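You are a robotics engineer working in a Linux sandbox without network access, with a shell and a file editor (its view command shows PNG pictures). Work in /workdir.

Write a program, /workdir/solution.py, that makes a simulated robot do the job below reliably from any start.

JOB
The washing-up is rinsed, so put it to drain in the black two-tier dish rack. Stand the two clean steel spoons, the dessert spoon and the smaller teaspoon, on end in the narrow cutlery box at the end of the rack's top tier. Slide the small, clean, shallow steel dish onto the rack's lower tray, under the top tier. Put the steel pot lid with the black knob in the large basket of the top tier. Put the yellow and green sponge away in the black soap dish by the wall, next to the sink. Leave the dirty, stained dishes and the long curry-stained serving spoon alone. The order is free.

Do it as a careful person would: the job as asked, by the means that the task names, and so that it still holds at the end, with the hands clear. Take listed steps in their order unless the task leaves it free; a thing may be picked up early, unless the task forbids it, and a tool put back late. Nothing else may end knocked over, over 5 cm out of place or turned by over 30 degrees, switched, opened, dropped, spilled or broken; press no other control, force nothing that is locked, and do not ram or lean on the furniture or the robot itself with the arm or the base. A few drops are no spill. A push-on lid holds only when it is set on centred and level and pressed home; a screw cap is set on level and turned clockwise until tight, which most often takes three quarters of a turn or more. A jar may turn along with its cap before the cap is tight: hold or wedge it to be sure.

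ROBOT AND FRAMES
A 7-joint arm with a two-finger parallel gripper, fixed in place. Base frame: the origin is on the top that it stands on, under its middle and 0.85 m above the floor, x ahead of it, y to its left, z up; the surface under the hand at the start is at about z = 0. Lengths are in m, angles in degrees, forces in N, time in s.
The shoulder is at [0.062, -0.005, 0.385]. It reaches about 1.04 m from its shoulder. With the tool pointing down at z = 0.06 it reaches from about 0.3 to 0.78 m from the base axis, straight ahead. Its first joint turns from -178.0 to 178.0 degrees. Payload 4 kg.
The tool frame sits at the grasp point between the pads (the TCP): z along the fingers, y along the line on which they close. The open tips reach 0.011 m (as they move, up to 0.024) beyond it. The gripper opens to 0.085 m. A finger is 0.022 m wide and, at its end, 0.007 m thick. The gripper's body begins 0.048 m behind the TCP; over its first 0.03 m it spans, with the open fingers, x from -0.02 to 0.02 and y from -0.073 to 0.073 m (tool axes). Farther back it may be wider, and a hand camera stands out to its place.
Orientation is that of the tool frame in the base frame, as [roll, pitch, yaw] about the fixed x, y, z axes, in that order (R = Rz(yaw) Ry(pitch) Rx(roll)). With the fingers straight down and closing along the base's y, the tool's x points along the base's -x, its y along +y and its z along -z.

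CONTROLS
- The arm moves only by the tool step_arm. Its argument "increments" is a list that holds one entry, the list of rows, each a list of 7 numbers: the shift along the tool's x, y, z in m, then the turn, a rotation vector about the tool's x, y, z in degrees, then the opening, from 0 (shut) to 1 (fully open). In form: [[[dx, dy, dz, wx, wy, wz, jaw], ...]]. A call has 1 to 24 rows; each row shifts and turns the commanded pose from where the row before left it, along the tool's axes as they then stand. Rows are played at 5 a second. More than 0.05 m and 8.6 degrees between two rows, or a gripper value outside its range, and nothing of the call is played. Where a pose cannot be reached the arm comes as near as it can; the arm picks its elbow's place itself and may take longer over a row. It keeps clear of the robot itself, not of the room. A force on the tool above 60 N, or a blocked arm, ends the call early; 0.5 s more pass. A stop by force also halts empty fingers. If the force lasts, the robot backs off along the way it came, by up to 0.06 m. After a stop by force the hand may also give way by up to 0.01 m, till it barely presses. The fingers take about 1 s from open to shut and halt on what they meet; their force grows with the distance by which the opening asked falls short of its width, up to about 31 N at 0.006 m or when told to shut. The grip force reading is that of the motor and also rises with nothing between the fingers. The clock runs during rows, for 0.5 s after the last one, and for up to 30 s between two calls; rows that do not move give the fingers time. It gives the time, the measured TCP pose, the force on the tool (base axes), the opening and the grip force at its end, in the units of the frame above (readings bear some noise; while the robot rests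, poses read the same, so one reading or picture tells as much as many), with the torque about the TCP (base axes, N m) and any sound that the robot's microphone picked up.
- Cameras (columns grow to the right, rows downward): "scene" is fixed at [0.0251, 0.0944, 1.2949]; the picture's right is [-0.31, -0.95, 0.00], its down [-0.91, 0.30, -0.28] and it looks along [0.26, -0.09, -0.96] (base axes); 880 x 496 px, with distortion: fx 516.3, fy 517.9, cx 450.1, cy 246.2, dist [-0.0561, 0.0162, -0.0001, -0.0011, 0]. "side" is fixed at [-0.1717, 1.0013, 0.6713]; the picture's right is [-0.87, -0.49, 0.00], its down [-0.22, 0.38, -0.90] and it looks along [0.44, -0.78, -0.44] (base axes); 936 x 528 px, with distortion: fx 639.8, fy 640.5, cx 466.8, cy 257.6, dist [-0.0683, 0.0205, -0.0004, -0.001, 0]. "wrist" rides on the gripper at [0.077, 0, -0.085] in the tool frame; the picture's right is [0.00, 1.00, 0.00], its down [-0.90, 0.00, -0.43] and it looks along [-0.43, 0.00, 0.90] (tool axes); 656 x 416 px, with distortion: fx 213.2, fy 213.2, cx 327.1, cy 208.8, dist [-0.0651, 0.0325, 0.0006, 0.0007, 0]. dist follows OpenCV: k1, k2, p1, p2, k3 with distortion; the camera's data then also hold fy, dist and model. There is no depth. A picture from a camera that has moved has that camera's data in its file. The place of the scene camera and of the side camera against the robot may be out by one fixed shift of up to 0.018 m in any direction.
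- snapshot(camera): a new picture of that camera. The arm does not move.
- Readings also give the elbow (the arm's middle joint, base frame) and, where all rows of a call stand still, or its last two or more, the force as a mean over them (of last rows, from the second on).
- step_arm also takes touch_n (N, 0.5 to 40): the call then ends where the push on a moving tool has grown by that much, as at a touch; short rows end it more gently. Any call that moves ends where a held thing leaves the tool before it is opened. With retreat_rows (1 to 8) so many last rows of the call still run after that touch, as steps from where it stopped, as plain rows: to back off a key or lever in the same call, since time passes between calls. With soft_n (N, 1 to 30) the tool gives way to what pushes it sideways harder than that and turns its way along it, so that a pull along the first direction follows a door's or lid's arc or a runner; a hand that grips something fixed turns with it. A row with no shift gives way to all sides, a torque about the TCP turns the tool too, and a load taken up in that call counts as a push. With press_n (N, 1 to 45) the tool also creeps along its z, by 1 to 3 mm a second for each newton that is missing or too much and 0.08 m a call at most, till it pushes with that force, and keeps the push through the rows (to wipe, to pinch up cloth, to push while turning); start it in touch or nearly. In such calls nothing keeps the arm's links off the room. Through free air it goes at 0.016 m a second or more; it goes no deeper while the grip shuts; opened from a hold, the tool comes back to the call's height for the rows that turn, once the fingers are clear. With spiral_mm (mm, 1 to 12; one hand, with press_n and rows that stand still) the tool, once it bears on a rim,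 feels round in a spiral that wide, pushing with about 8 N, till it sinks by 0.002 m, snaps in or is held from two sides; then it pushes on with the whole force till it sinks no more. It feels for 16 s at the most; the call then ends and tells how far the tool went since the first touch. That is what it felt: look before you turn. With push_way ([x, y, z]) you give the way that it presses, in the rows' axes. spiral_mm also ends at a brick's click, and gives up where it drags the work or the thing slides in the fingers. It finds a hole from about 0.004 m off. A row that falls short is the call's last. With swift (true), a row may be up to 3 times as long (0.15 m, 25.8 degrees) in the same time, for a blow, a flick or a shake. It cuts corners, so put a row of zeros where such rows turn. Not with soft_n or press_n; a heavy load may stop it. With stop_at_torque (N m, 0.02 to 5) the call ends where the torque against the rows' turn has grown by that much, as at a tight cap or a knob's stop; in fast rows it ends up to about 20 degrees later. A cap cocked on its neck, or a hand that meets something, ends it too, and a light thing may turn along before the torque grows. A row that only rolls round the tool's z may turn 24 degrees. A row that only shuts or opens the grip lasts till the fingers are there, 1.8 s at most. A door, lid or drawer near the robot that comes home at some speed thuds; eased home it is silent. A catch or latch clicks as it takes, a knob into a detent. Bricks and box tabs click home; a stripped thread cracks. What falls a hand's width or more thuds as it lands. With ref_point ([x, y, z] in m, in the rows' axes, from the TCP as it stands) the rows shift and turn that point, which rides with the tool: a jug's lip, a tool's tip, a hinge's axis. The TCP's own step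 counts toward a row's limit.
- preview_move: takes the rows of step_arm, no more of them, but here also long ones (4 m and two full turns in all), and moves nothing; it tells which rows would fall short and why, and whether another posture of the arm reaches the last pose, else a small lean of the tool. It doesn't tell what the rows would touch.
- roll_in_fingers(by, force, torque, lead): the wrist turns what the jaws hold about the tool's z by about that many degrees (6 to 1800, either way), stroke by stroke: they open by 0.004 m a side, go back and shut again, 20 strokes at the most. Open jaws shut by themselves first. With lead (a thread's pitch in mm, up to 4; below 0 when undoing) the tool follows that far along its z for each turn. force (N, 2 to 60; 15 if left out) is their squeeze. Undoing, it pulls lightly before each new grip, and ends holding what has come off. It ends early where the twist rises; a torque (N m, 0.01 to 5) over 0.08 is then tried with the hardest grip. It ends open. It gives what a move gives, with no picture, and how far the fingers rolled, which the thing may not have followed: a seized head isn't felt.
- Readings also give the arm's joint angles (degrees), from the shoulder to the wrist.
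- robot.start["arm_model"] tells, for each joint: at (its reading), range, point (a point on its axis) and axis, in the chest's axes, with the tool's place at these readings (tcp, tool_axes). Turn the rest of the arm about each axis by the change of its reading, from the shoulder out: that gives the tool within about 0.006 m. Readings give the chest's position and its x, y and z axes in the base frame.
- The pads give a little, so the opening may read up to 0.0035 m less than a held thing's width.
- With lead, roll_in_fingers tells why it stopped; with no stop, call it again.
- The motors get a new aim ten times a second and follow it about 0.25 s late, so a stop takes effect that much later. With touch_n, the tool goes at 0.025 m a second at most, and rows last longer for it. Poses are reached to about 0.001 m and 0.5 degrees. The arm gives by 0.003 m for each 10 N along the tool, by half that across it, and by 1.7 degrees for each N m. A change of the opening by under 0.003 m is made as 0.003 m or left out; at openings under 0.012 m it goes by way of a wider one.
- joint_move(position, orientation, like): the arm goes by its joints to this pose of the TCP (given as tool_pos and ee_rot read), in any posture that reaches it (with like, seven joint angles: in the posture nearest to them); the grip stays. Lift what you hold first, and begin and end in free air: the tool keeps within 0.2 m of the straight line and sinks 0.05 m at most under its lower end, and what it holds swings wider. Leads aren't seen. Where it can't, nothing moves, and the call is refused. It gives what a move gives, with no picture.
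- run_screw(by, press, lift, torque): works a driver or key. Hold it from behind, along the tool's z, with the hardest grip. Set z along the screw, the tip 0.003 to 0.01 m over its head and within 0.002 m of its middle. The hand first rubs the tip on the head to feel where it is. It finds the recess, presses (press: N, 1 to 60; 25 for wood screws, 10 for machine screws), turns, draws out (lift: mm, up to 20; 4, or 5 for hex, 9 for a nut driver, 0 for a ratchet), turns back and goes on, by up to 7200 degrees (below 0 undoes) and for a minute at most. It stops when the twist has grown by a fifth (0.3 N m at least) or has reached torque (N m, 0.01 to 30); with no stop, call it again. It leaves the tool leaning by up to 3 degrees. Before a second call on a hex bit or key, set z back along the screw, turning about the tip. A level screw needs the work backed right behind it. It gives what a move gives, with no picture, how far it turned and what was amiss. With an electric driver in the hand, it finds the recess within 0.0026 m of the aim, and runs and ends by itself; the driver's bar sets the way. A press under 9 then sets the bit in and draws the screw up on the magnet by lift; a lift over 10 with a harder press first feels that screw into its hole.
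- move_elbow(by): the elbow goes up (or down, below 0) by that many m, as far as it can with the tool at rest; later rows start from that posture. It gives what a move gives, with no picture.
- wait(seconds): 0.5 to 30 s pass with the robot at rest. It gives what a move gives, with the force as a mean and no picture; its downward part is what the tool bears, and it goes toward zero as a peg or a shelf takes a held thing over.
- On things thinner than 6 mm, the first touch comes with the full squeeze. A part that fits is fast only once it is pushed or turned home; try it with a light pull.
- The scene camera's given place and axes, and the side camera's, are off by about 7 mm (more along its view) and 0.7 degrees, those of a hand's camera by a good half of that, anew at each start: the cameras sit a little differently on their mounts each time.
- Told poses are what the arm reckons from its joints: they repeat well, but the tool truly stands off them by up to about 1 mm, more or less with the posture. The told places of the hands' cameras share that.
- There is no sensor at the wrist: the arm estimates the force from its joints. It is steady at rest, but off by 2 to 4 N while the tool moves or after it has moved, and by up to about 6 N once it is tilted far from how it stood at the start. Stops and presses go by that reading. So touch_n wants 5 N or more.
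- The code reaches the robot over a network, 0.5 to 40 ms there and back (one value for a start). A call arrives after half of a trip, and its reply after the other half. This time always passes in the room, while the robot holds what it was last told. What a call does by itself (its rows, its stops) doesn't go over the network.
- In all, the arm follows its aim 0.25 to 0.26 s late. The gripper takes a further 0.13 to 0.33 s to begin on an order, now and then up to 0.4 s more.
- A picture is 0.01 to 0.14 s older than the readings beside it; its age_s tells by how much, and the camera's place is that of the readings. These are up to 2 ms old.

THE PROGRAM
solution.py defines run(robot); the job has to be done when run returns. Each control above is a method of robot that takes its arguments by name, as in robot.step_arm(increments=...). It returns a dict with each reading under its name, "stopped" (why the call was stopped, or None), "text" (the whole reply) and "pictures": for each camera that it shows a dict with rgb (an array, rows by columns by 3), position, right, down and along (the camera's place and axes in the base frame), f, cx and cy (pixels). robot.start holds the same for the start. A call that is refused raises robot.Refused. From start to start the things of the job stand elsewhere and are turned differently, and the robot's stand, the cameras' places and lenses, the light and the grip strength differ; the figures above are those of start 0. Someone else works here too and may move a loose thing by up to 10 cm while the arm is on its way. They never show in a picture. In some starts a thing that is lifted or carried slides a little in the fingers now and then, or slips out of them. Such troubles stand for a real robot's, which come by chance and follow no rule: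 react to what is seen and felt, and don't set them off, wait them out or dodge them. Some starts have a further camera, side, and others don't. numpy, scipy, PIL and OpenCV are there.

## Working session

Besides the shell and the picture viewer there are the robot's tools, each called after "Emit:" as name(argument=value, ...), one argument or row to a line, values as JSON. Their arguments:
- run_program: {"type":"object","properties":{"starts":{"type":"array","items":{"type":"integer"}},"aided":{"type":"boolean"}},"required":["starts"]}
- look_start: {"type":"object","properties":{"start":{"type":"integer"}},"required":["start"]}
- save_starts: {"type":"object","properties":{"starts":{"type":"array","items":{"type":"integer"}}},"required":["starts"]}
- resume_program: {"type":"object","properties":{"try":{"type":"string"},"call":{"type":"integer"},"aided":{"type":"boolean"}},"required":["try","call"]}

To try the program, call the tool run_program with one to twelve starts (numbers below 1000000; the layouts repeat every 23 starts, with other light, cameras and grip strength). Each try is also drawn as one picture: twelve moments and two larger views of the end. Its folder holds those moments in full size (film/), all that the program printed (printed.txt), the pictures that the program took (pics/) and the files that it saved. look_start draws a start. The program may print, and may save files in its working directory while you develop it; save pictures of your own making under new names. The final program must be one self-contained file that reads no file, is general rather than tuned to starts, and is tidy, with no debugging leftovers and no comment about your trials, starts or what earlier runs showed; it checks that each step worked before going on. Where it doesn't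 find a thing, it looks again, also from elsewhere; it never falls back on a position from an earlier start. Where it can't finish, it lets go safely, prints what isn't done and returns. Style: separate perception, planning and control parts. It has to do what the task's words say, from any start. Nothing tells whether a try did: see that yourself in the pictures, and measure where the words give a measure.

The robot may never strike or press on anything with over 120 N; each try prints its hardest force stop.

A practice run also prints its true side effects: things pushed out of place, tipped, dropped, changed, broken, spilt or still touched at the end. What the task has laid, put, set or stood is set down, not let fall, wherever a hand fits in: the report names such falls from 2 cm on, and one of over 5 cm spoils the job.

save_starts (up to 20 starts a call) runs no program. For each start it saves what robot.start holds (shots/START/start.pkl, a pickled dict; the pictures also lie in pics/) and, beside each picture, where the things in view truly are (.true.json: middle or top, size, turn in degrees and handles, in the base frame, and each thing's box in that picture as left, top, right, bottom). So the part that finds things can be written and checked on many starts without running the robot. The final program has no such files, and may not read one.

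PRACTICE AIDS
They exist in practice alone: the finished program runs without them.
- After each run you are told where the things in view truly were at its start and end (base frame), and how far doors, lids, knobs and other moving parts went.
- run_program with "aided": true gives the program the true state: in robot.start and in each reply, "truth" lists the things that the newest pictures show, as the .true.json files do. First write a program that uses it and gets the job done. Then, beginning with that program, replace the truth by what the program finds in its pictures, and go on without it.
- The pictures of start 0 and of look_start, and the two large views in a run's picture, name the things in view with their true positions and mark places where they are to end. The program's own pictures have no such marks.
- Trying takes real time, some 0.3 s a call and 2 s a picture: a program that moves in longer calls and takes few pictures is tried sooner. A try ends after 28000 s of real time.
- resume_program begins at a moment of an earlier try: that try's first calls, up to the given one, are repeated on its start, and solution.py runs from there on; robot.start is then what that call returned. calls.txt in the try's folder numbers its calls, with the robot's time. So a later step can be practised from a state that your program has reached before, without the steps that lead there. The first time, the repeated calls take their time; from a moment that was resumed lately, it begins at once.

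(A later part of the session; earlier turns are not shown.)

```bash
cd /workdir/dev/src; cat 12_things.py 14_eye.py
```

```text
# Perception: the things ---------------------------------------------------------------------------

def ring(radius, z, count=60):
    angles = np.arange(count) * 2 * np.pi / count
    return np.c_[radius * np.cos(angles), radius * np.sin(angles), np.full(count, z)]


def oblong(half_x, half_y, z, corner, count=80):
    """Evenly spaced points round a rectangle with rounded corners."""
    loop = ring(corner, z, 48) @ spin(Z, 0.06).T
    loop[:, :2] += np.sign(loop[:, :2]) * (half_x - corner, half_y - corner)
    return evenly(loop, count)


def evenly(loop, count):
    loop = np.vstack([loop, loop[:1]])
    way = np.r_[0, np.cumsum(np.linalg.norm(np.diff(loop, axis=0), axis=1))]
    return np.stack([np.interp(np.arange(count) * way[-1] / count, way, axis) for axis in loop.T], 1)


def directions(loop):
    return unit(np.roll(loop, -1, 0) - np.roll(loop, 1, 0))


class Figure:
    """An outline in a thing's own frame, with points within and around it, and the thing's further edges."""

    def __init__(self, outline, *further, depths=(0.006, 0.014)):
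        outward = unit(np.cross(directions(outline), Z))
        self.level = outline[:, 2].mean()
        self.within = np.vstack([outline - depth * outward for depth in depths] or [outline * [1, 0.5, 1]])
        self.around = np.vstack([outline + gap * outward for gap in (0.006, 0.011)])
        self.edges = np.vstack([outline, *further])
        self.directions = np.vstack([directions(loop) for loop in (outline, *further)])


def spoon_figure(name):
    shape = SPOON_SHAPE * SPOON_LENGTH[name]
    return Figure(evenly(np.vstack([shape * [1, -1, 1], shape[::-1]]), 130), depths=())


FIGURES = {LID: Figure(ring(LID_RADIUS, 0.003, 90), ring(KNOB_RADIUS, LID_HEIGHT - 0.002, 20), depths=(0.008, 0.02)),
           DISH: Figure(ring(0.0456, 0.028)),
           SPONGE: Figure(oblong(0.0465, 0.0313, 0.031, 0.006)),
           TEASPOON: spoon_figure(TEASPOON),
           SPOON: spoon_figure(SPOON),
           RACK: Figure(oblong(*RACK_HALF, 0.269, 0.028, 200)),
           SOAP_DISH: Figure(evenly(np.c_[SOAP_RIM, np.full(len(SOAP_RIM), SOAP_TOP)], 100),
                             place(SOAP_PAD, oblong(0.0375, 0.045, 0, 0.002, 40)))}
YAWS = {LID: [0], DISH: [0], SPONGE: range(0, 180, 10), TEASPOON: range(0, 360, 5), SPOON: range(0, 360, 5),
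        RACK: range(-20, 21, 2), SOAP_DISH: range(-30, 31, 5)}
LEAST_LIKENESS = {LID: 0.78, DISH: 0.68, SPONGE: 0.85, TEASPOON: 0.65, SPOON: 0.65, RACK: 1.05, SOAP_DISH: 0.6}
LEAST_CRISPNESS = {LID: 0.68, DISH: 0.5, SPONGE: 0.55, TEASPOON: 0.45, SPOON: 0.45}


def greenness(rgb):
    red, green, blue = np.moveaxis(rgb + 6, -1, 0)
    return np.clip((green / np.maximum(red, 0.8 * blue) - 1.15) / 0.25, 0, 1)


def yellowness(rgb):
    red, green, blue = np.moveaxis(rgb + 6, -1, 0)
    return np.clip((np.minimum(red, 1.5 * green) / blue - 2.3) / 0.7, 0, 1)


def mean_over(readings, axis=-1, doubt=3.0):
    """The weighted mean of (values, weights) from several views, drawn toward zero where little is seen."""
    readings = list(readings)
    return sum((v * w).sum(axis) for v, w in readings) / (sum(w.sum(axis) for _, w in readings) + doubt)


def presence(name, view, points):
    """How much points look as if they lay on a thing: by its colour or, for steel, as it hides the granite."""
    if name not in (SPONGE, RACK, SOAP_DISH):
        return view.covered(points)
    rgb, seen = view.colours(points)
    return greenness(rgb) if name == SPONGE else np.clip(1.2 - 1.5 * rgb.mean(-1) / view.brightness, 0, 1), seen


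def each_placed(poses, points):
    return points @ poses[:, :3, :3].transpose(0, 2, 1) + poses[:, None, :3, 3]


def contrast(name, views, poses):
    """For each pose, how much more the thing seems to be within its outline than around it."""
    within, around = each_placed(poses, FIGURES[name].within), each_placed(poses, FIGURES[name].around)
    return (mean_over((presence(name, view, within) for view in views), doubt=20)
            - mean_over(presence(name, view, around) for view in views))


def crispness(figure, views, poses):
    """For each pose, how plainly the figure's edges show."""
    points, along = each_placed(poses, figure.edges), figure.directions @ poses[:, :3, :3].transpose(0, 2, 1)
    return mean_over((view.edges(points, along) for view in views), doubt=10)


def climb(score, pose, spread, rounds=7, count=80):
    """The best pose near a given one, and its score. `spread` tells how far to search: along and about
    the pose's own axes, in metres and degrees."""
    scale = np.array(spread) * [1, 1, 1, np.pi / 180, np.pi / 180, np.pi / 180]
    numbers = least(lambda trials: 0.003 * (trials ** 2).sum(1) - score(pose @ nudge(trials * scale)), 6, rounds, count)
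    pose = pose @ nudge(numbers * scale)
    return pose, score(pose[None])[0]


def presence_map(name, views, level):
    """How much each second cell of the grid looks as if a thing were there, at a height."""
    readings = (presence(name, view, cell_points(level, 2)[:, :, None]) for view in views)
    return mean_over(readings, doubt=0.1).astype(np.float32)


def disc(radius):
    return cv2.getStructuringElement(cv2.MORPH_ELLIPSE, (2 * int(radius / (2 * CELL)) + 1,) * 2)


def candidates(name, views, allowed, count):
    """Level poses at which a thing's outline best matches what the views show, from a search of all the counter."""
    figure, cell = FIGURES[name], 2 * CELL
    points, found = cell_points(figure.level, 2), presence_map(name, views, figure.level)
    if name in SPOON_LENGTH:
        found = cv2.morphologyEx(found, cv2.MORPH_TOPHAT, disc(0.028))
    half = int(np.linalg.norm(figure.around, axis=1).max() / cell) + 2

    def stencil(marks, yaw):
        rows, columns = (np.round(place(turn(Z, yaw), marks)[:, :2] / cell).astype(int) + half).T
        kernel = np.zeros((2 * half + 1,) * 2, np.float32)
        np.add.at(kernel, (rows, columns), 1 / len(marks))
        return kernel

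    scores = np.array([cv2.filter2D(found, -1, stencil(figure.within, yaw) - stencil(figure.around, yaw),
                                    borderType=cv2.BORDER_REPLICATE) for yaw in YAWS[name]])
    best, poses = np.where(allowed(points), scores.max(0), -1), []
    for _ in range(count):
        i, j = np.unravel_index(best.argmax(), best.shape)
        poses.append(flat(*points[i, j, :2], YAWS[name][scores[:, i, j].argmax()]))
        best[np.linalg.norm(points - points[i, j], axis=2) < 0.04] = -1
    return poses


def likeness(name, views, poses):
    """For each pose, how well the thing fits the views there."""
    return 0.5 * contrast(name, views, poses) + crispness(FIGURES[name], views, poses)


def settle(name, views, pose):
    """Fits a thing that lies level to the views. Returns its pose and its likeness."""
    yaw = {LID: 0, DISH: 0, RACK: 0.4}.get(name, 1)
    nearer, _ = climb(lambda poses: contrast(name, views, poses), pose, (0.005, 0.005, 0, 0, 0, 4 * yaw), 4, 48)
    fits = [climb(lambda poses: likeness(name, views, poses), first, (wide, wide, 0, 0, 0, 550 * wide * yaw), 7, 72)
            for first, wide in ((nearer, 0.003), (pose, 0.005))]
    return max(fits, key=lambda fit: fit[1])


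def settle_spoon(name, views, pose):
    """Fits a spoon to the views in each way that it can lie, and returns the best pose and its likeness.
    The pose leaves out a roll to one side."""
    fits = [climb(lambda poses: likeness(name, views, poses), pose @ rest, (0.003, 0.0025, 0, 0, 0, 1.5), 6, 60)
            for rest in (*SPOON_ROLLS, SPOON_FLIP[name])]
    pose, score = fits[np.argmax([score - doubt for (_, score), doubt in zip(fits, (0, 0.03, 0.03, 0.02))])]
    return (flat(*pose[:2, 3], yaw_of(pose)) if pose[2, 2] > 0 else pose), score


def stained(views, pose):
    """Whether there is curry in the middle of a dish."""
    middle = place(pose, np.vstack([ring(radius, 0.01, 12) for radius in (0.008, 0.016, 0.024)]))
    return mean_over((yellowness(rgb), seen) for rgb, seen in (view.colours(middle) for view in views)) > 0.3


def part_seen(name, views, pose):
    """How much of a thing's outline lies within the free part of some view."""
    return np.max([view.colours(place(pose, FIGURES[name].edges))[1] for view in views], 0).mean()


def best_views(name, views, pose):
    """The few views that show the most of a thing from nearest."""
    def worth(view):
        return part_seen(name, [view], pose) / np.linalg.norm((view.camera.pose - pose)[:3, 3])

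    return sorted(views, key=worth)[-4:]


def sightings(name, views, allowed):
    """The poses at which the views show a thing, with their likeness."""
    fits = [settle(name, best_views(name, views, pose), pose) for pose in candidates(name, views, allowed, 4)]
    if name in SPOON_LENGTH:
        fits = [settle_spoon(name, best_views(name, views, pose), pose) for pose, score in fits if score > 0.4]
    return [(pose, score) for pose, score in fits if score > LEAST_LIKENESS[name] and part_seen(name, views, pose) > 0.6
            and not (name in (LID, DISH) and stained(views, pose))]


def in_line(a, b):
    """Whether spoons at two poses would lie on top of each other."""
    return np.all(np.abs((inv(a) @ b)[:2, 3]) < (0.06, 0.015))


def find(name, views, allowed, rival=None, last_seen=None):
    """The pose of a thing, or None if the views do not show it. What looks more like its rival is the rival.
    In doubt, things are where they were last seen."""
    def rated(thing):
        last = (last_seen or {}).get(thing)
        return [(pose, score + 0.2 * (last is not None and in_line(last, pose)))
                for pose, score in sightings(thing, views, allowed)]

    found = rated(name)
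    for taken, better in rated(rival) if rival and found else ():
        found = [(pose, score) for pose, score in found if score > better or not in_line(taken, pose)]
    return max(found, key=lambda fit: fit[1])[0] if found else None


def wall_foot(views, across, positions, stretch):
    """Where the counter meets a wall: the position along an axis (0 or 1) at which an edge best shows.
    If none shows, the wall is taken to be as near as it can be."""
    along = np.eye(3)[1 - across]
    points = np.multiply.outer(positions, np.eye(3)[across])[:, None] + np.multiply.outer(stretch, along)
    strength = mean_over((view.edges(points, along) for view in views), doubt=30)
    return positions[strength.argmax() if strength.max() > 0.4 else 0]


def blobs(views, allowed):
    """Circles (x, y, radius) that fill whatever of some size hides the counter where `allowed` holds."""
    points = cell_points(0.03, 2)
    hidden = ((blur(presence_map(LID, views, 0.03), 1) > 0.6) & allowed(points)).astype(np.uint8)
    hidden = cv2.morphologyEx(hidden, cv2.MORPH_OPEN, disc(0.006))
    for outline in cv2.findContours(hidden, cv2.RETR_EXTERNAL, cv2.CHAIN_APPROX_SIMPLE)[0]:
        cv2.fillConvexPoly(hidden, cv2.convexHull(outline), 1)
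    depth = 2 * CELL * cv2.distanceTransform(hidden, cv2.DIST_L2, 5)
    circles = []
    while depth.max() > 0.022:
        i, j = np.unravel_index(depth.argmax(), depth.shape)
        circles.append((*points[i, j, :2], depth[i, j]))
        depth[np.linalg.norm(points - points[i, j], axis=2) + depth < depth[i, j] + 0.02] = 0
    return circles


def lies_at(name, view, pose, play=0.002):
    """Whether one view shows a thing at a pose, give or take some play."""
    spread = (play, play, play / 3, 0, 0, 400 * play)
    fits = (climb(lambda poses: crispness(FIGURES[name], [view], poses), pose @ roll, spread, 5, 60)
            for roll in SPOON_ROLLS[:3 if name in SPOON_LENGTH else 1])
    return any(score > LEAST_CRISPNESS[name] for _, score in fits)


def stands_at(name, view, pose):
    """Whether one view shows the end of a standing spoon's handle about where the pose has it."""
    figure, foot = FIGURES[name], spoon_point(name, 0.5)
    top = figure.edges[:, 0] < 0.04 - SPOON_LENGTH[name] / 2

    def score(poses):
        along = figure.directions[top] @ poses[:, :3, :3].transpose(0, 2, 1)
        return mean_over([view.edges(each_placed(poses, figure.edges[top] - foot), along, faint=0.03)])

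    fits = (climb(score, pose @ shift(*foot) @ turn(Y, lean), (0.001, 0.002, 0.001, 2, 2, 1.5), 6, 120) for lean in (0, -6, 6))
    return any(fit > (0.42 if name == TEASPOON else 0.65) for _, fit in fits)


class Eye:
    """Keeps the record of the world in line with what the views show."""

    def __init__(self, world):
        self.world, self.counter = world, Counter()

    def calibrate(self, views):
        for reach in (12, 4):
            self.counter.calibrate(views, reach)
        self.counter.take_in(views)

    def study(self, views):
        self.counter.take_in([self.counter.register(view) for view in views])

    def clear_of(self, names, margin, points):
        """Whether points lie over the counter, with a margin to the solids of some names."""
        solids = [solid for solid in self.world.solids() if solid.name in names]
        return distance(solids, points * [1, 1, 0] + 0.005 * Z).min(0).reshape(points.shape[:-1]) > margin

    def find_furniture(self, views):
        """Looks for the soap dish, the rack, and the walls of the corner in which the rack stands."""
        world = self.world
        if world.soap is None:
            world.soap = find(SOAP_DISH, views, lambda points: points[..., 1] < 0)
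        if world.rack is None:
            world.rack = find(RACK, views, lambda points: points[..., 0] > 0.3)
        if world.rack is not None:
            x, y, _ = place(world.rack, (RACK_HALF[0], -RACK_HALF[1], 0))
            world.back = wall_foot(views, 0, x + np.arange(0, 0.14, 0.001), np.arange(0.15, 0.65, 0.01))
            world.right = wall_foot([view for view in views if view.tool[1, 3] < 0.15], 1,
                                    y - np.arange(0.012, 0.026, 0.001), np.arange(-0.1, 0.4, 0.01))

    def find_thing(self, name, views, near=None):
        """Looks for a thing on the counter, or only near a pose. Returns whether it was found."""
        def allowed(points):
            close = near is None or np.linalg.norm(points[..., :2] - near[:2, 3], axis=-1) < 0.16
            return close & self.clear_of(("wall", "tray floor", "soap dish"), 0.008, points)

        rival = {TEASPOON: SPOON, SPOON: TEASPOON}.get(name)
        pose = find(name, views, allowed, None if rival in self.world.stowed else rival, self.world.things)
        if pose is not None:
            self.world.things[name] = pose
            self.world.stowed.pop(name, None)
        return pose is not None

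    def find_clutter(self, views):
        """Takes whatever else stands on the open counter beside the rack as in the way."""
        def allowed(points):
            beside = (points[..., 0] > 0.15) & (points[..., 1] > 0.25)
            return beside & self.clear_of(("wall", "tray floor", *self.world.things), 0.025, points)

        self.world.clutter = [drum("clutter", circle, circle[2], 0, 0.045) for circle in blobs(views, allowed)]

    def lies_at(self, name, view, pose, play=0.002):
        return lies_at(name, self.counter.register(view), pose, play)

    def in_place(self, name, view):
        """Whether a view shows a thing where it was put away."""
        pose = self.world.stowed[name]
        if name in SPOON_LENGTH:
            return stands_at(name, self.counter.register(view), pose)
        return self.lies_at(name, view, flat(*pose[:2, 3], z=TRAY_FLOOR) if name == DISH else pose, play=0.006)
```

```bash
cd /workdir/dev/src; cat 20_kin.py 22_plan.py 24_task.py
```

```text
# Planning: the arm and the room -------------------------------------------------------------------

FULL_OPENING = 0.085
CAMERA_SPOT = np.array([0.077, 0, -0.085])


class Kinematics:
    """Forward and inverse kinematics from the robot's own arm model. Joint angles are in radians."""

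    def __init__(self, start):
        model, chest = start["arm_model"], np.array(start["chest position"], float)
        points, axes = np.array(model["point"]) + chest, unit(model["axis"])
        tcp, tool = np.array(model["tcp"]) + chest, np.array(model["tool_axes"]).T
        for j in range(6, -1, -1):
            back = spin(axes[j], -np.radians(model["at"][j]))
            points[j + 1:] = (points[j + 1:] - points[j]) @ back.T + points[j]
            axes[j + 1:] = axes[j + 1:] @ back.T
            tcp, tool = back @ (tcp - points[j]) + points[j], back @ tool
        self.axes, self.tool = np.round(axes), np.round(tool)
        self.points = np.vstack([points, tcp])
        self.limits = np.radians(model["range"])
        self.shoulder = np.array([points[0, 0], points[0, 1], points[1, 2]])
        self.upper, self.fore = points[3, 2] - points[1, 2], points[5, 2] - points[3, 2]
        self.wrist = tcp[2] - points[5, 2]

    def forward(self, q):
        """Joint points followed by the TCP (n, 8, 3), joint axes (n, 7, 3) and tool rotations (n, 3, 3)."""
        q = np.atleast_2d(q)
        link = np.broadcast_to(np.eye(3), (len(q), 3, 3))
        points, axes = [np.broadcast_to(self.points[0], (len(q), 3))], []
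        for j in range(7):
            axes.append(link @ self.axes[j])
            link = link @ spin(self.axes[j], q[:, j])
            points.append(points[-1] + link @ (self.points[j + 1] - self.points[j]))
        return np.stack(points, 1), np.stack(axes, 1), link @ self.tool

    def pose(self, q):
        points, _, tool = self.forward(q)
        return frame(points[0, 7], tool[0])

    def follow(self, q, pose, steps=2):
        """The postures that the least joint motion leads to from q, and how far each misses its pose."""
        q = np.array(np.atleast_2d(q), float)
        for step in range(steps + 1):
            points, axes, tool = self.forward(q)
            twist = np.cross(tool, pose[..., :3, :3], axis=-2).sum(-1) / 2
            error = np.hstack([pose[..., :3, 3] - points[:, 7], 0.3 * twist])
            if step < steps:
                jac = np.concatenate([np.cross(axes, points[:, 7:] - points[:, :7]), 0.3 * axes], 2)
                gram = jac.transpose(0, 2, 1) @ jac + 1e-5 * np.eye(6)
                q += (jac @ np.linalg.solve(gram, error[..., None]))[..., 0]
        return q, np.linalg.norm(error, axis=1)

    def slack(self, q):
        """The distance to the nearest joint limit."""
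        return np.minimum(q - self.limits[:, 0], self.limits[:, 1] - q).min(-1)

    def postures(self, pose):
        """Postures that reach a pose, for a range of elbow swivels; the wrist always bends the same way."""
        reach = pose[:3, 3] - self.wrist * pose[:3, 2] - self.shoulder
        span = np.linalg.norm(reach)
        bend = (span ** 2 - self.upper ** 2 - self.fore ** 2) / (2 * self.upper * self.fore)
        if abs(bend) >= 1:
            return np.zeros((0, 7))
        along, line = (span ** 2 + self.upper ** 2 - self.fore ** 2) / (2 * span), reach / span
        aside = spin(line, np.radians(np.arange(-63, 64, 7))) @ unit(Z - line[2] * line)
        elbow = along * line + np.sqrt(self.upper ** 2 - along ** 2) * aside
        q = np.zeros((len(elbow), 7))
        ahead = np.where(elbow[:, :2] @ line[:2] < 0, -1, 1)
        q[:, 0] = np.arctan2(ahead * elbow[:, 1], ahead * elbow[:, 0])
        q[:, 1] = ahead * np.arccos(np.clip(elbow[:, 2] / self.upper, -1, 1))
        link = spin(self.axes[0], q[:, 0]) @ spin(self.axes[1], q[:, 1])
        fore = np.einsum("nji,nj->ni", link, reach - elbow)
        q[:, 2], q[:, 3] = -np.arctan2(fore[:, 1], fore[:, 0]), np.arccos(bend)
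        link = link @ spin(self.axes[2], q[:, 2]) @ spin(self.axes[3], q[:, 3])
        rest = link.transpose(0, 2, 1) @ pose[:3, :3] @ self.tool.T
        q[:, 4] = -np.arctan2(rest[:, 1, 2], rest[:, 0, 2])
        q[:, 5] = np.arccos(np.clip(rest[:, 2, 2], -1, 1))
        q[:, 6] = -np.arctan2(rest[:, 2, 1], -rest[:, 2, 0])
        q, miss = self.follow(q, pose, steps=3)
        return q[(miss < 0.001) & (self.slack(q) > 0)]


def fingertip(opening):
    """How far the fingertips reach beyond the TCP."""
    return np.interp(opening, [0, 0.026, 0.045, 0.065, 0.085], [0.024, 0.0238, 0.0215, 0.0175, 0.011])


def hand_spheres(opening):
    """Spheres (x, y, z, radius) in the tool frame: those that fill the pads, and the rest of the hand."""
    tip, half = fingertip(opening), opening / 2
    pads = [(x, side * (half + 0.0035), tip - back, 0.0035)
            for x in (-0.0078, 0.0078) for side in (-1, 1) for back in (0.003, 0.017, 0.031)]
    knuckle, hinge = np.array([half + 0.014, tip - 0.047]), np.array([0.051 + opening / 8, -0.068])
    body = [(x, side * y, z, 0.012) for x in (-0.008, 0.008) for side in (-1, 1)
            for y, z in np.linspace(knuckle, hinge, 4)]
    body += [(0, y, -0.078, 0.02) for y in (-0.025, 0, 0.025)]
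    body += [(0.026 * np.cos(a), 0.026 * np.sin(a), -0.099, 0.013) for a in np.arange(8) * np.pi / 4]
    body += [(0, 0, z, 0.04) for z in np.arange(-0.125, -0.26, -0.025)]
    body += [(-0.048, y, z, 0.012) for y in (-0.007, 0.007) for z in (-0.093, -0.105, -0.118)]
    body += [(0.083, 0, -0.098, 0.02), (0.053, 0, -0.11, 0.012)]
    body += [(0.062, y, -0.153, 0.019) for y in (-0.031, -0.01, 0.01, 0.031)]
    return np.array(pads), np.array(body)


@dataclass
class Solid:
    """An upright box with rounded corners: its footprint is half +- (x, y), widened by a radius."""
    name: str
    pose: np.ndarray
    half: tuple
    bottom: float
    top: float
    radius: float = 0.0


def box(name, pose, xs, ys, zs):
    centre = pose @ shift(np.mean(xs), np.mean(ys))
    return Solid(name, centre, (np.ptp(xs) / 2, np.ptp(ys) / 2), min(zs), max(zs))


def drum(name, centre, radius, bottom, top):
    return Solid(name, flat(*centre[:2]), (0, 0), bottom, top, radius)


def distance(solids, points):
    """Signed distances (solid, point) from points to solids."""
    rows = np.array([[*s.pose[:2, 3], *s.pose[:2, 0], *s.half, s.bottom, s.top, s.radius] for s in solids])
    cx, cy, cos, sin, half_x, half_y, bottom, top, radius = rows.T[:, :, None].astype(np.float32)
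    x, y, z = np.asarray(points, np.float32).reshape(-1, 3).T
    u = np.abs((x - cx) * cos + (y - cy) * sin) - half_x
    v = np.abs((y - cy) * cos - (x - cx) * sin) - half_y
    side = np.hypot(np.maximum(u, 0), np.maximum(v, 0)) + np.minimum(np.maximum(u, v), 0) - radius
    height = np.maximum(bottom - z, z - top)
    return np.hypot(np.maximum(side, 0), np.maximum(height, 0)) + np.minimum(np.maximum(side, height), 0)


class Planner:
    """Checks postures against the solids of the room, and finds ways between them."""
    LIMIT_SLACK = np.radians(3)
    FREE_MARGIN = 0.025
    WEIGHTS = np.array([1, 1, 0.8, 0.8, 0.5, 0.5, 0.3])
    OWN_PARTS = [box("plate", np.eye(4), (-0.11, 0.135), (-0.15, 0.225), (0, 0.1)),
                 drum("pole", (-0.05, 0.165), 0.05, 0, 1.5)]
    COLUMN = drum("column", (0.06, 0), 0.07, 0, 0.45)

    def __init__(self, kinematics, world):
        self.kin, self.world = kinematics, world
        self.arm_margin = 0.015

    def keep_wider(self):
        """Gives the arm's links more room from now on."""
        self.arm_margin = min(self.arm_margin + 0.015, 0.05)

    def spheres_gap(self, centres, radii, solids):
        """The least gap between each set of spheres (n, k, 3) and the solids."""
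        low, high = centres.min((0, 1)), centres.max((0, 1))
        reach = distance(solids, (low + high) / 2)[:, 0] - np.linalg.norm(high - low) / 2 - radii.max()
        near = [solid for solid, gap in zip(solids, reach) if gap < 0.08]
        if not near:
            return np.full(len(centres), 0.08)
        gaps = distance(near, centres).min(0).reshape(centres.shape[:2]) - radii
        return np.minimum(gaps.min(1), 0.08)

    def hand_gap(self, poses, spheres, skip=()):
        """The gap between spheres that ride on the tool and the room, at each pose."""
        if not len(spheres):
            return np.full(len(poses), 0.08)
        poses = np.asarray(poses)
        centres = spheres[:, :3] @ poses[:, :3, :3].transpose(0, 2, 1) + poses[:, None, :3, 3]
        solids = [s for s in self.world.solids() if s.name not in skip] + self.OWN_PARTS + [self.COLUMN]
        return self.spheres_gap(centres, spheres[:, 3], solids)

    def arm_gap(self, q):
        """The gap between the arm's links and the room, less the margin that they must keep."""
        points = self.kin.forward(q)[0]
        shoulder, elbow, wrist = points[:, 1:2], points[:, 3:4], points[:, 5:6]
        t = np.linspace(0.2, 1, 6)[:, None]
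        centres = np.concatenate([shoulder + t * (elbow - shoulder), elbow + t * (wrist - elbow)], 1)
        radii = np.array([0.055] * 5 + [0.075] + [0.055] * 5 + [0.058])
        return self.spheres_gap(centres, radii, self.world.solids() + self.OWN_PARTS) - self.arm_margin

    def freedom(self, q, opening):
        """Positive for postures in which the arm and the empty hand are well clear of everything."""
        points, _, tool = self.kin.forward(q)
        poses = np.concatenate([tool, points[:, 7, :, None]], 2)
        return np.minimum(self.arm_gap(q), self.hand_gap(poses, np.vstack(hand_spheres(opening))) - self.FREE_MARGIN)

    def straight(self, q, poses, slack=LIMIT_SLACK):
        """Follows straight tool moves through the poses from each posture in q. Returns the postures
        that manage it within the limits and clear of the room, and how cramped they get, from 0 to 1."""
        first = last = np.atleast_2d(q)
        cramp = np.zeros(len(first))
        for pose in through(poses, 0.04, 8):
            if not len(first):
                break
            moved, miss = self.kin.follow(last, pose)
            spare, gap = np.minimum(self.kin.slack(moved), moved[:, 5]), self.arm_gap(moved)
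            good = (miss < 0.002) & (spare > slack) & (gap > -0.005) & (np.abs(moved - last).max(1) < 0.45)
            cramp = np.max([cramp, 1 - spare / 0.3, 1 - gap / 0.03], 0)
            first, last, cramp = first[good], moved[good], cramp[good]
        return first, cramp

    def entries(self, start, poses):
        """Postures at the first pose from which the tool can go straight through the rest, and their costs:
        for joint travel from the start, a swivelled elbow, being cramped and being next to postures that
        will not do. The cheapest come first."""
        q, cramp = self.straight(self.kin.postures(poses[0]), poses)
        inset = np.minimum(np.arange(len(q)), np.arange(len(q))[::-1])
        cost = 0.1 * np.abs(q - start) @ self.WEIGHTS + 0.3 * np.abs(q[:, 2]) + 1.5 * cramp ** 2 + 0.6 * 0.4 ** inset
        return q[np.argsort(cost)], np.sort(cost)

    def route(self, start, goal, opening, seed=0):
        """Postures to pass on a free way from start to goal, straight in joint space; None if there is none."""
        rng = np.random.default_rng(seed)
        ends = np.array([start, goal])
        gap_at_ends = self.freedom(ends, opening) - 0.002

        def advance(a, b):
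            """Whether the way from a to b is free, and the farthest posture on it that is well clear."""
            q = np.linspace(a, b, int(np.abs(b - a).max() / 0.035) + 2)
            from_ends = np.abs(q[:, None] - ends).max(2)
            need = np.minimum((gap_at_ends + 0.04 * np.maximum(from_ends - 0.2, 0)).min(1), 0)
            for first in range(0, len(q), 16):
                bad = np.flatnonzero(self.freedom(q[first:first + 16], opening) < need[first:first + 16])
                if len(bad):
                    return False, q[max(first + bad[0] - 2, 0)]
            return True, b

        def grow():
            """Grows a tree from each end toward random stopovers until the trees meet."""
            trees = [[[start]], [[goal]]]
            for count in range(400):
                target = self.stopover(start, goal, rng)
                for turn_of_tree in (0, 1):
                    tree = trees[(count + turn_of_tree) % 2]
                    branch = min(tree, key=lambda way: np.linalg.norm((way[-1] - target) * self.WEIGHTS))
                    arrived, target = advance(branch[-1], target)
                    if np.abs(target - branch[-1]).max() > 0.02 or arrived:
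                        tree.append(branch + [target])
                    elif not turn_of_tree:
                        break
                    if arrived and turn_of_tree:
                        return trees[0][-1] + trees[1][-1][-2::-1]
            return None

        def shorten(way):
            for _ in range(25):
                i = rng.integers(1, len(way) - 1)
                middle = way[i] + rng.uniform(0.2, 0.7) * ((way[i - 1] + way[i + 1]) / 2 - way[i])
                if len(way) > 3 and advance(way[i - 1], way[i + 1])[0]:
                    del way[i]
                elif advance(way[i - 1], middle)[0] and advance(way[i + 1], middle)[0]:
                    way[i] = middle
            return way

        if advance(start, goal)[0]:
            return [goal]
        first = grow()
        if first is None:
            return None
        ways = [shorten(way) for way in (first, grow(), grow()) if way]
        return min(ways, key=lambda way: np.abs(np.diff(way, axis=0) * self.WEIGHTS).sum() + 0.3 * len(way))[1:]

    def stopover(self, start, goal, rng):
        """A random posture above one of the ends or between them, with the tool raised and drawn in."""
        t = np.clip(rng.uniform(-0.5, 1.5), 0, 1)
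        q = start + t * (goal - start)
        pose = self.kin.pose(q)
        outward = spin(Z, rng.normal(0, 0.35)) @ unit((pose[:3, 3] - self.kin.shoulder) * [1, 1, 0])
        spot = self.kin.shoulder * [1, 1, 0] + rng.uniform(0.28, 0.55) * outward + rng.uniform(0.2, 0.52) * Z
        part = min(rng.uniform(0.2, 1.4), 1)
        aim = frame(pose[:3, 3] + part * (spot - pose[:3, 3] + rng.normal(0, 0.04, 3)), pose[:3, :3])
        if 0 < t < 1 and rng.random() < 0.6:
            side = self.kin.pose(start if rng.random() < 0.5 else goal)[:3, :3]
            twist = Rot.from_matrix(pose[:3, :3] @ side.T).as_quat()
            aim[:3, :3] = Rot.from_quat(twist * [0, 0, 1, 1] + [0, 0, 0, 1e-9]).as_matrix() @ side
        elif rng.random() < 0.6:
            downward = part * rng.random() * np.cross(pose[:3, 2], -Z) + part * rng.normal(0, 0.4) * Z
            aim[:3, :3] = Rot.from_rotvec(downward).as_matrix() @ pose[:3, :3]
        for pose in between(pose, aim, step=0.07, degrees=15):
            q = self.kin.follow(q, pose, steps=1)[0]
        return np.clip(q[0], self.kin.limits[:, 0] + self.LIMIT_SLACK, self.kin.limits[:, 1] - self.LIMIT_SLACK)


# Planning: the kitchen ----------------------------------------------------------------------------

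def room_solids(back, right):
    """The counter and what is fixed to the walls, given the x of the back wall and the y of the right one."""
    corner = flat(back, right)
    return [box("counter", corner, (-3, 3), (-3, 3), (-1, 0)),
            box("wall", corner, (0, 1), (-3, 3), (0, 2)),
            box("wall", corner, (-3, 3), (-1, 0.008), (0, 2)),
            box("wall fittings", corner, (-0.752, -0.442), (-1, 0.028), (0.25, 0.57)),
            box("tap", corner, (-1.4, -1.0), (0, 0.253), (0, 0.45)),
            box("shelf", corner, (-0.327, 0), (0.693, 3), (0.675, 1)),
            box("shelf", corner, (-0.142, 0), (0.803, 3), (0.59, 1))]


def soap_solids(soap):
    return [box("soap dish", soap, (-0.157, 0.157), (-0.1, 0.1), (0, SOAP_TOP)),
            drum("bottle", place(soap, (-0.064, -0.013, 0)), 0.03, 0, 0.17)]


def rack_solids(rack):
    length = (-0.246, 0.246)
    solids = [box("tier floor", rack, (-0.119, 0.119), length, (0.175, TIER_FLOOR)),
              box("tray floor", rack, (-0.14, 0.14), length, (0, TRAY_FLOOR)),
              box("ribs", rack, (-0.045, 0.045), (-0.22, 0.12), (TIER_FLOOR, RIB_TOP)),
              box("rack", rack, (-0.13, 0.13), (DIVIDER - 0.007, DIVIDER), (TIER_FLOOR, 0.271))]
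    for s in (-1, 1):
        solids += [box("rack", rack, (s * 0.122, s * 0.128), length, (0.175, 0.22)),
                   box("rack", rack, (s * 0.126, s * 0.133), length, (0.21, RACK_TOP)),
                   box("rack", rack, (s * 0.13, s * 0.146), length, (0.252, RACK_TOP)),
                   box("rack", rack, (-0.146, 0.146), (s * 0.223, s * 0.246), (0, 0.22)),
                   box("rack", rack, (-0.146, 0.146), (s * 0.228, s * 0.246), (0.21, RACK_TOP)),
                   box("tray rim", rack, (s * 0.129, s * 0.146), length, (0, 0.047))]
    return solids


def footing(name, pose):
    """The level frame on the ground under a thing, which may lie askew or upside down."""
    spheres = thing_spheres(name)
    lowest = (place(pose, spheres[:, :3])[:, 2] - spheres[:, 3]).min()
    return flat(*pose[:2, 3], yaw_of(pose), lowest if lowest > 0.008 else 0)


def thing_solids(name, pose):
    """The room that a thing takes up."""
    level = footing(name, pose)
    centre, z = level[:3, 3], level[2, 3]
    if name == LID:
        return [drum(name, centre, radius, z, z + height)
                for radius, height in ((LID_RADIUS, 0.012), (0.07, 0.022), (0.021, LID_HEIGHT))]
    if name == DISH:
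        return [drum(name, centre, DISH_RADIUS, z, z + DISH_HEIGHT)]
    if name == SPONGE:
        return [Solid(name, level, np.divide(SPONGE_SIZE[:2], 2), z, z + SPONGE_SIZE[2])]
    n = SPOON_LENGTH[name]
    if abs(pose[2, 0]) > 0.5:
        shaft = place(pose, np.outer(np.linspace(-0.5, 0.3, 7), n * X))
        return [drum(name, p, 0.011, p[2] - 0.025, p[2] + 0.003) for p in shaft]
    return [box(name, level, (-0.5 * n, 0.2 * n), (-0.03 * n, 0.03 * n), (z, z + 0.12 * n)),
            box(name, level, (0.2 * n, 0.5 * n), (-0.1 * n, 0.1 * n), (z, z + 0.1 * n))]


def thing_spheres(name):
    """Spheres (x, y, z, radius) that outline a thing in its own frame."""
    def beads(radius, z, size, count):
        return np.c_[ring(radius - size, z, count), np.full(count, size)]

    if name == LID:
        return np.vstack([beads(LID_RADIUS, 0.007, 0.007, 30), beads(0.06, 0.01, 0.01, 10)])
    if name == DISH:
        return np.vstack([beads(DISH_RADIUS, 0.025, 0.005, 14), beads(0.04, 0.005, 0.005, 14)])
    if name == SPONGE:
        return np.array([(x, y, z, 0.008) for x in np.linspace(-0.038, 0.038, 4)
                         for y in (-0.023, 0, 0.023) for z in (0.008, 0.024)])
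    shape = SPOON_SHAPE * SPOON_LENGTH[name]
    edge = [(x, side * max(half - 0.003, 0), z, 0.003) for x, half, z in shape for side in (-1, 1)]
    return np.array(edge + [(0.33 * SPOON_LENGTH[name], 0, 0.008, 0.008)])


@dataclass
class World:
    """What is known of the kitchen: the walls, the rack, the soap dish, the things and other clutter."""
    back: float = 0.74
    right: float = -0.388
    rack: np.ndarray = None
    soap: np.ndarray = None
    things: dict = field(default_factory=dict)
    stowed: dict = field(default_factory=dict)
    clutter: list = field(default_factory=list)
    built: tuple = ((), [])

    def solids(self):
        """All that is in the way. The list is built anew only when something has changed."""
        poses = {**self.things, **self.stowed}
        state = (self.back, self.right, self.rack, self.soap, self.clutter, *poses.values())
        if list(map(id, state)) != list(map(id, self.built[0])):
            solids = self.furniture() + self.clutter
            for name, pose in poses.items():
                solids += thing_solids(name, pose)
            self.built = state, solids
        return self.built[1]

    def furniture(self):
        """The fixed solids. Generous boxes stand in for what has not been seen."""
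        solids = room_solids(self.back, self.right) + [box("unseen", np.eye(4), (0.1, 2), (0.83, 2), (0, 0.18))]
        if self.rack is None:
            solids.append(box("rack", np.eye(4), (0.36, 1), (-1, 0.13), (0, 0.28)))
            solids += room_solids(self.back, self.right - 0.07)
        else:
            solids += rack_solids(self.rack)
        if self.soap is None:
            return solids + [box("soap dish", np.eye(4), (-0.2, 0.25), (-1, -0.17), (0, 0.18))]
        return solids + soap_solids(self.soap)
```

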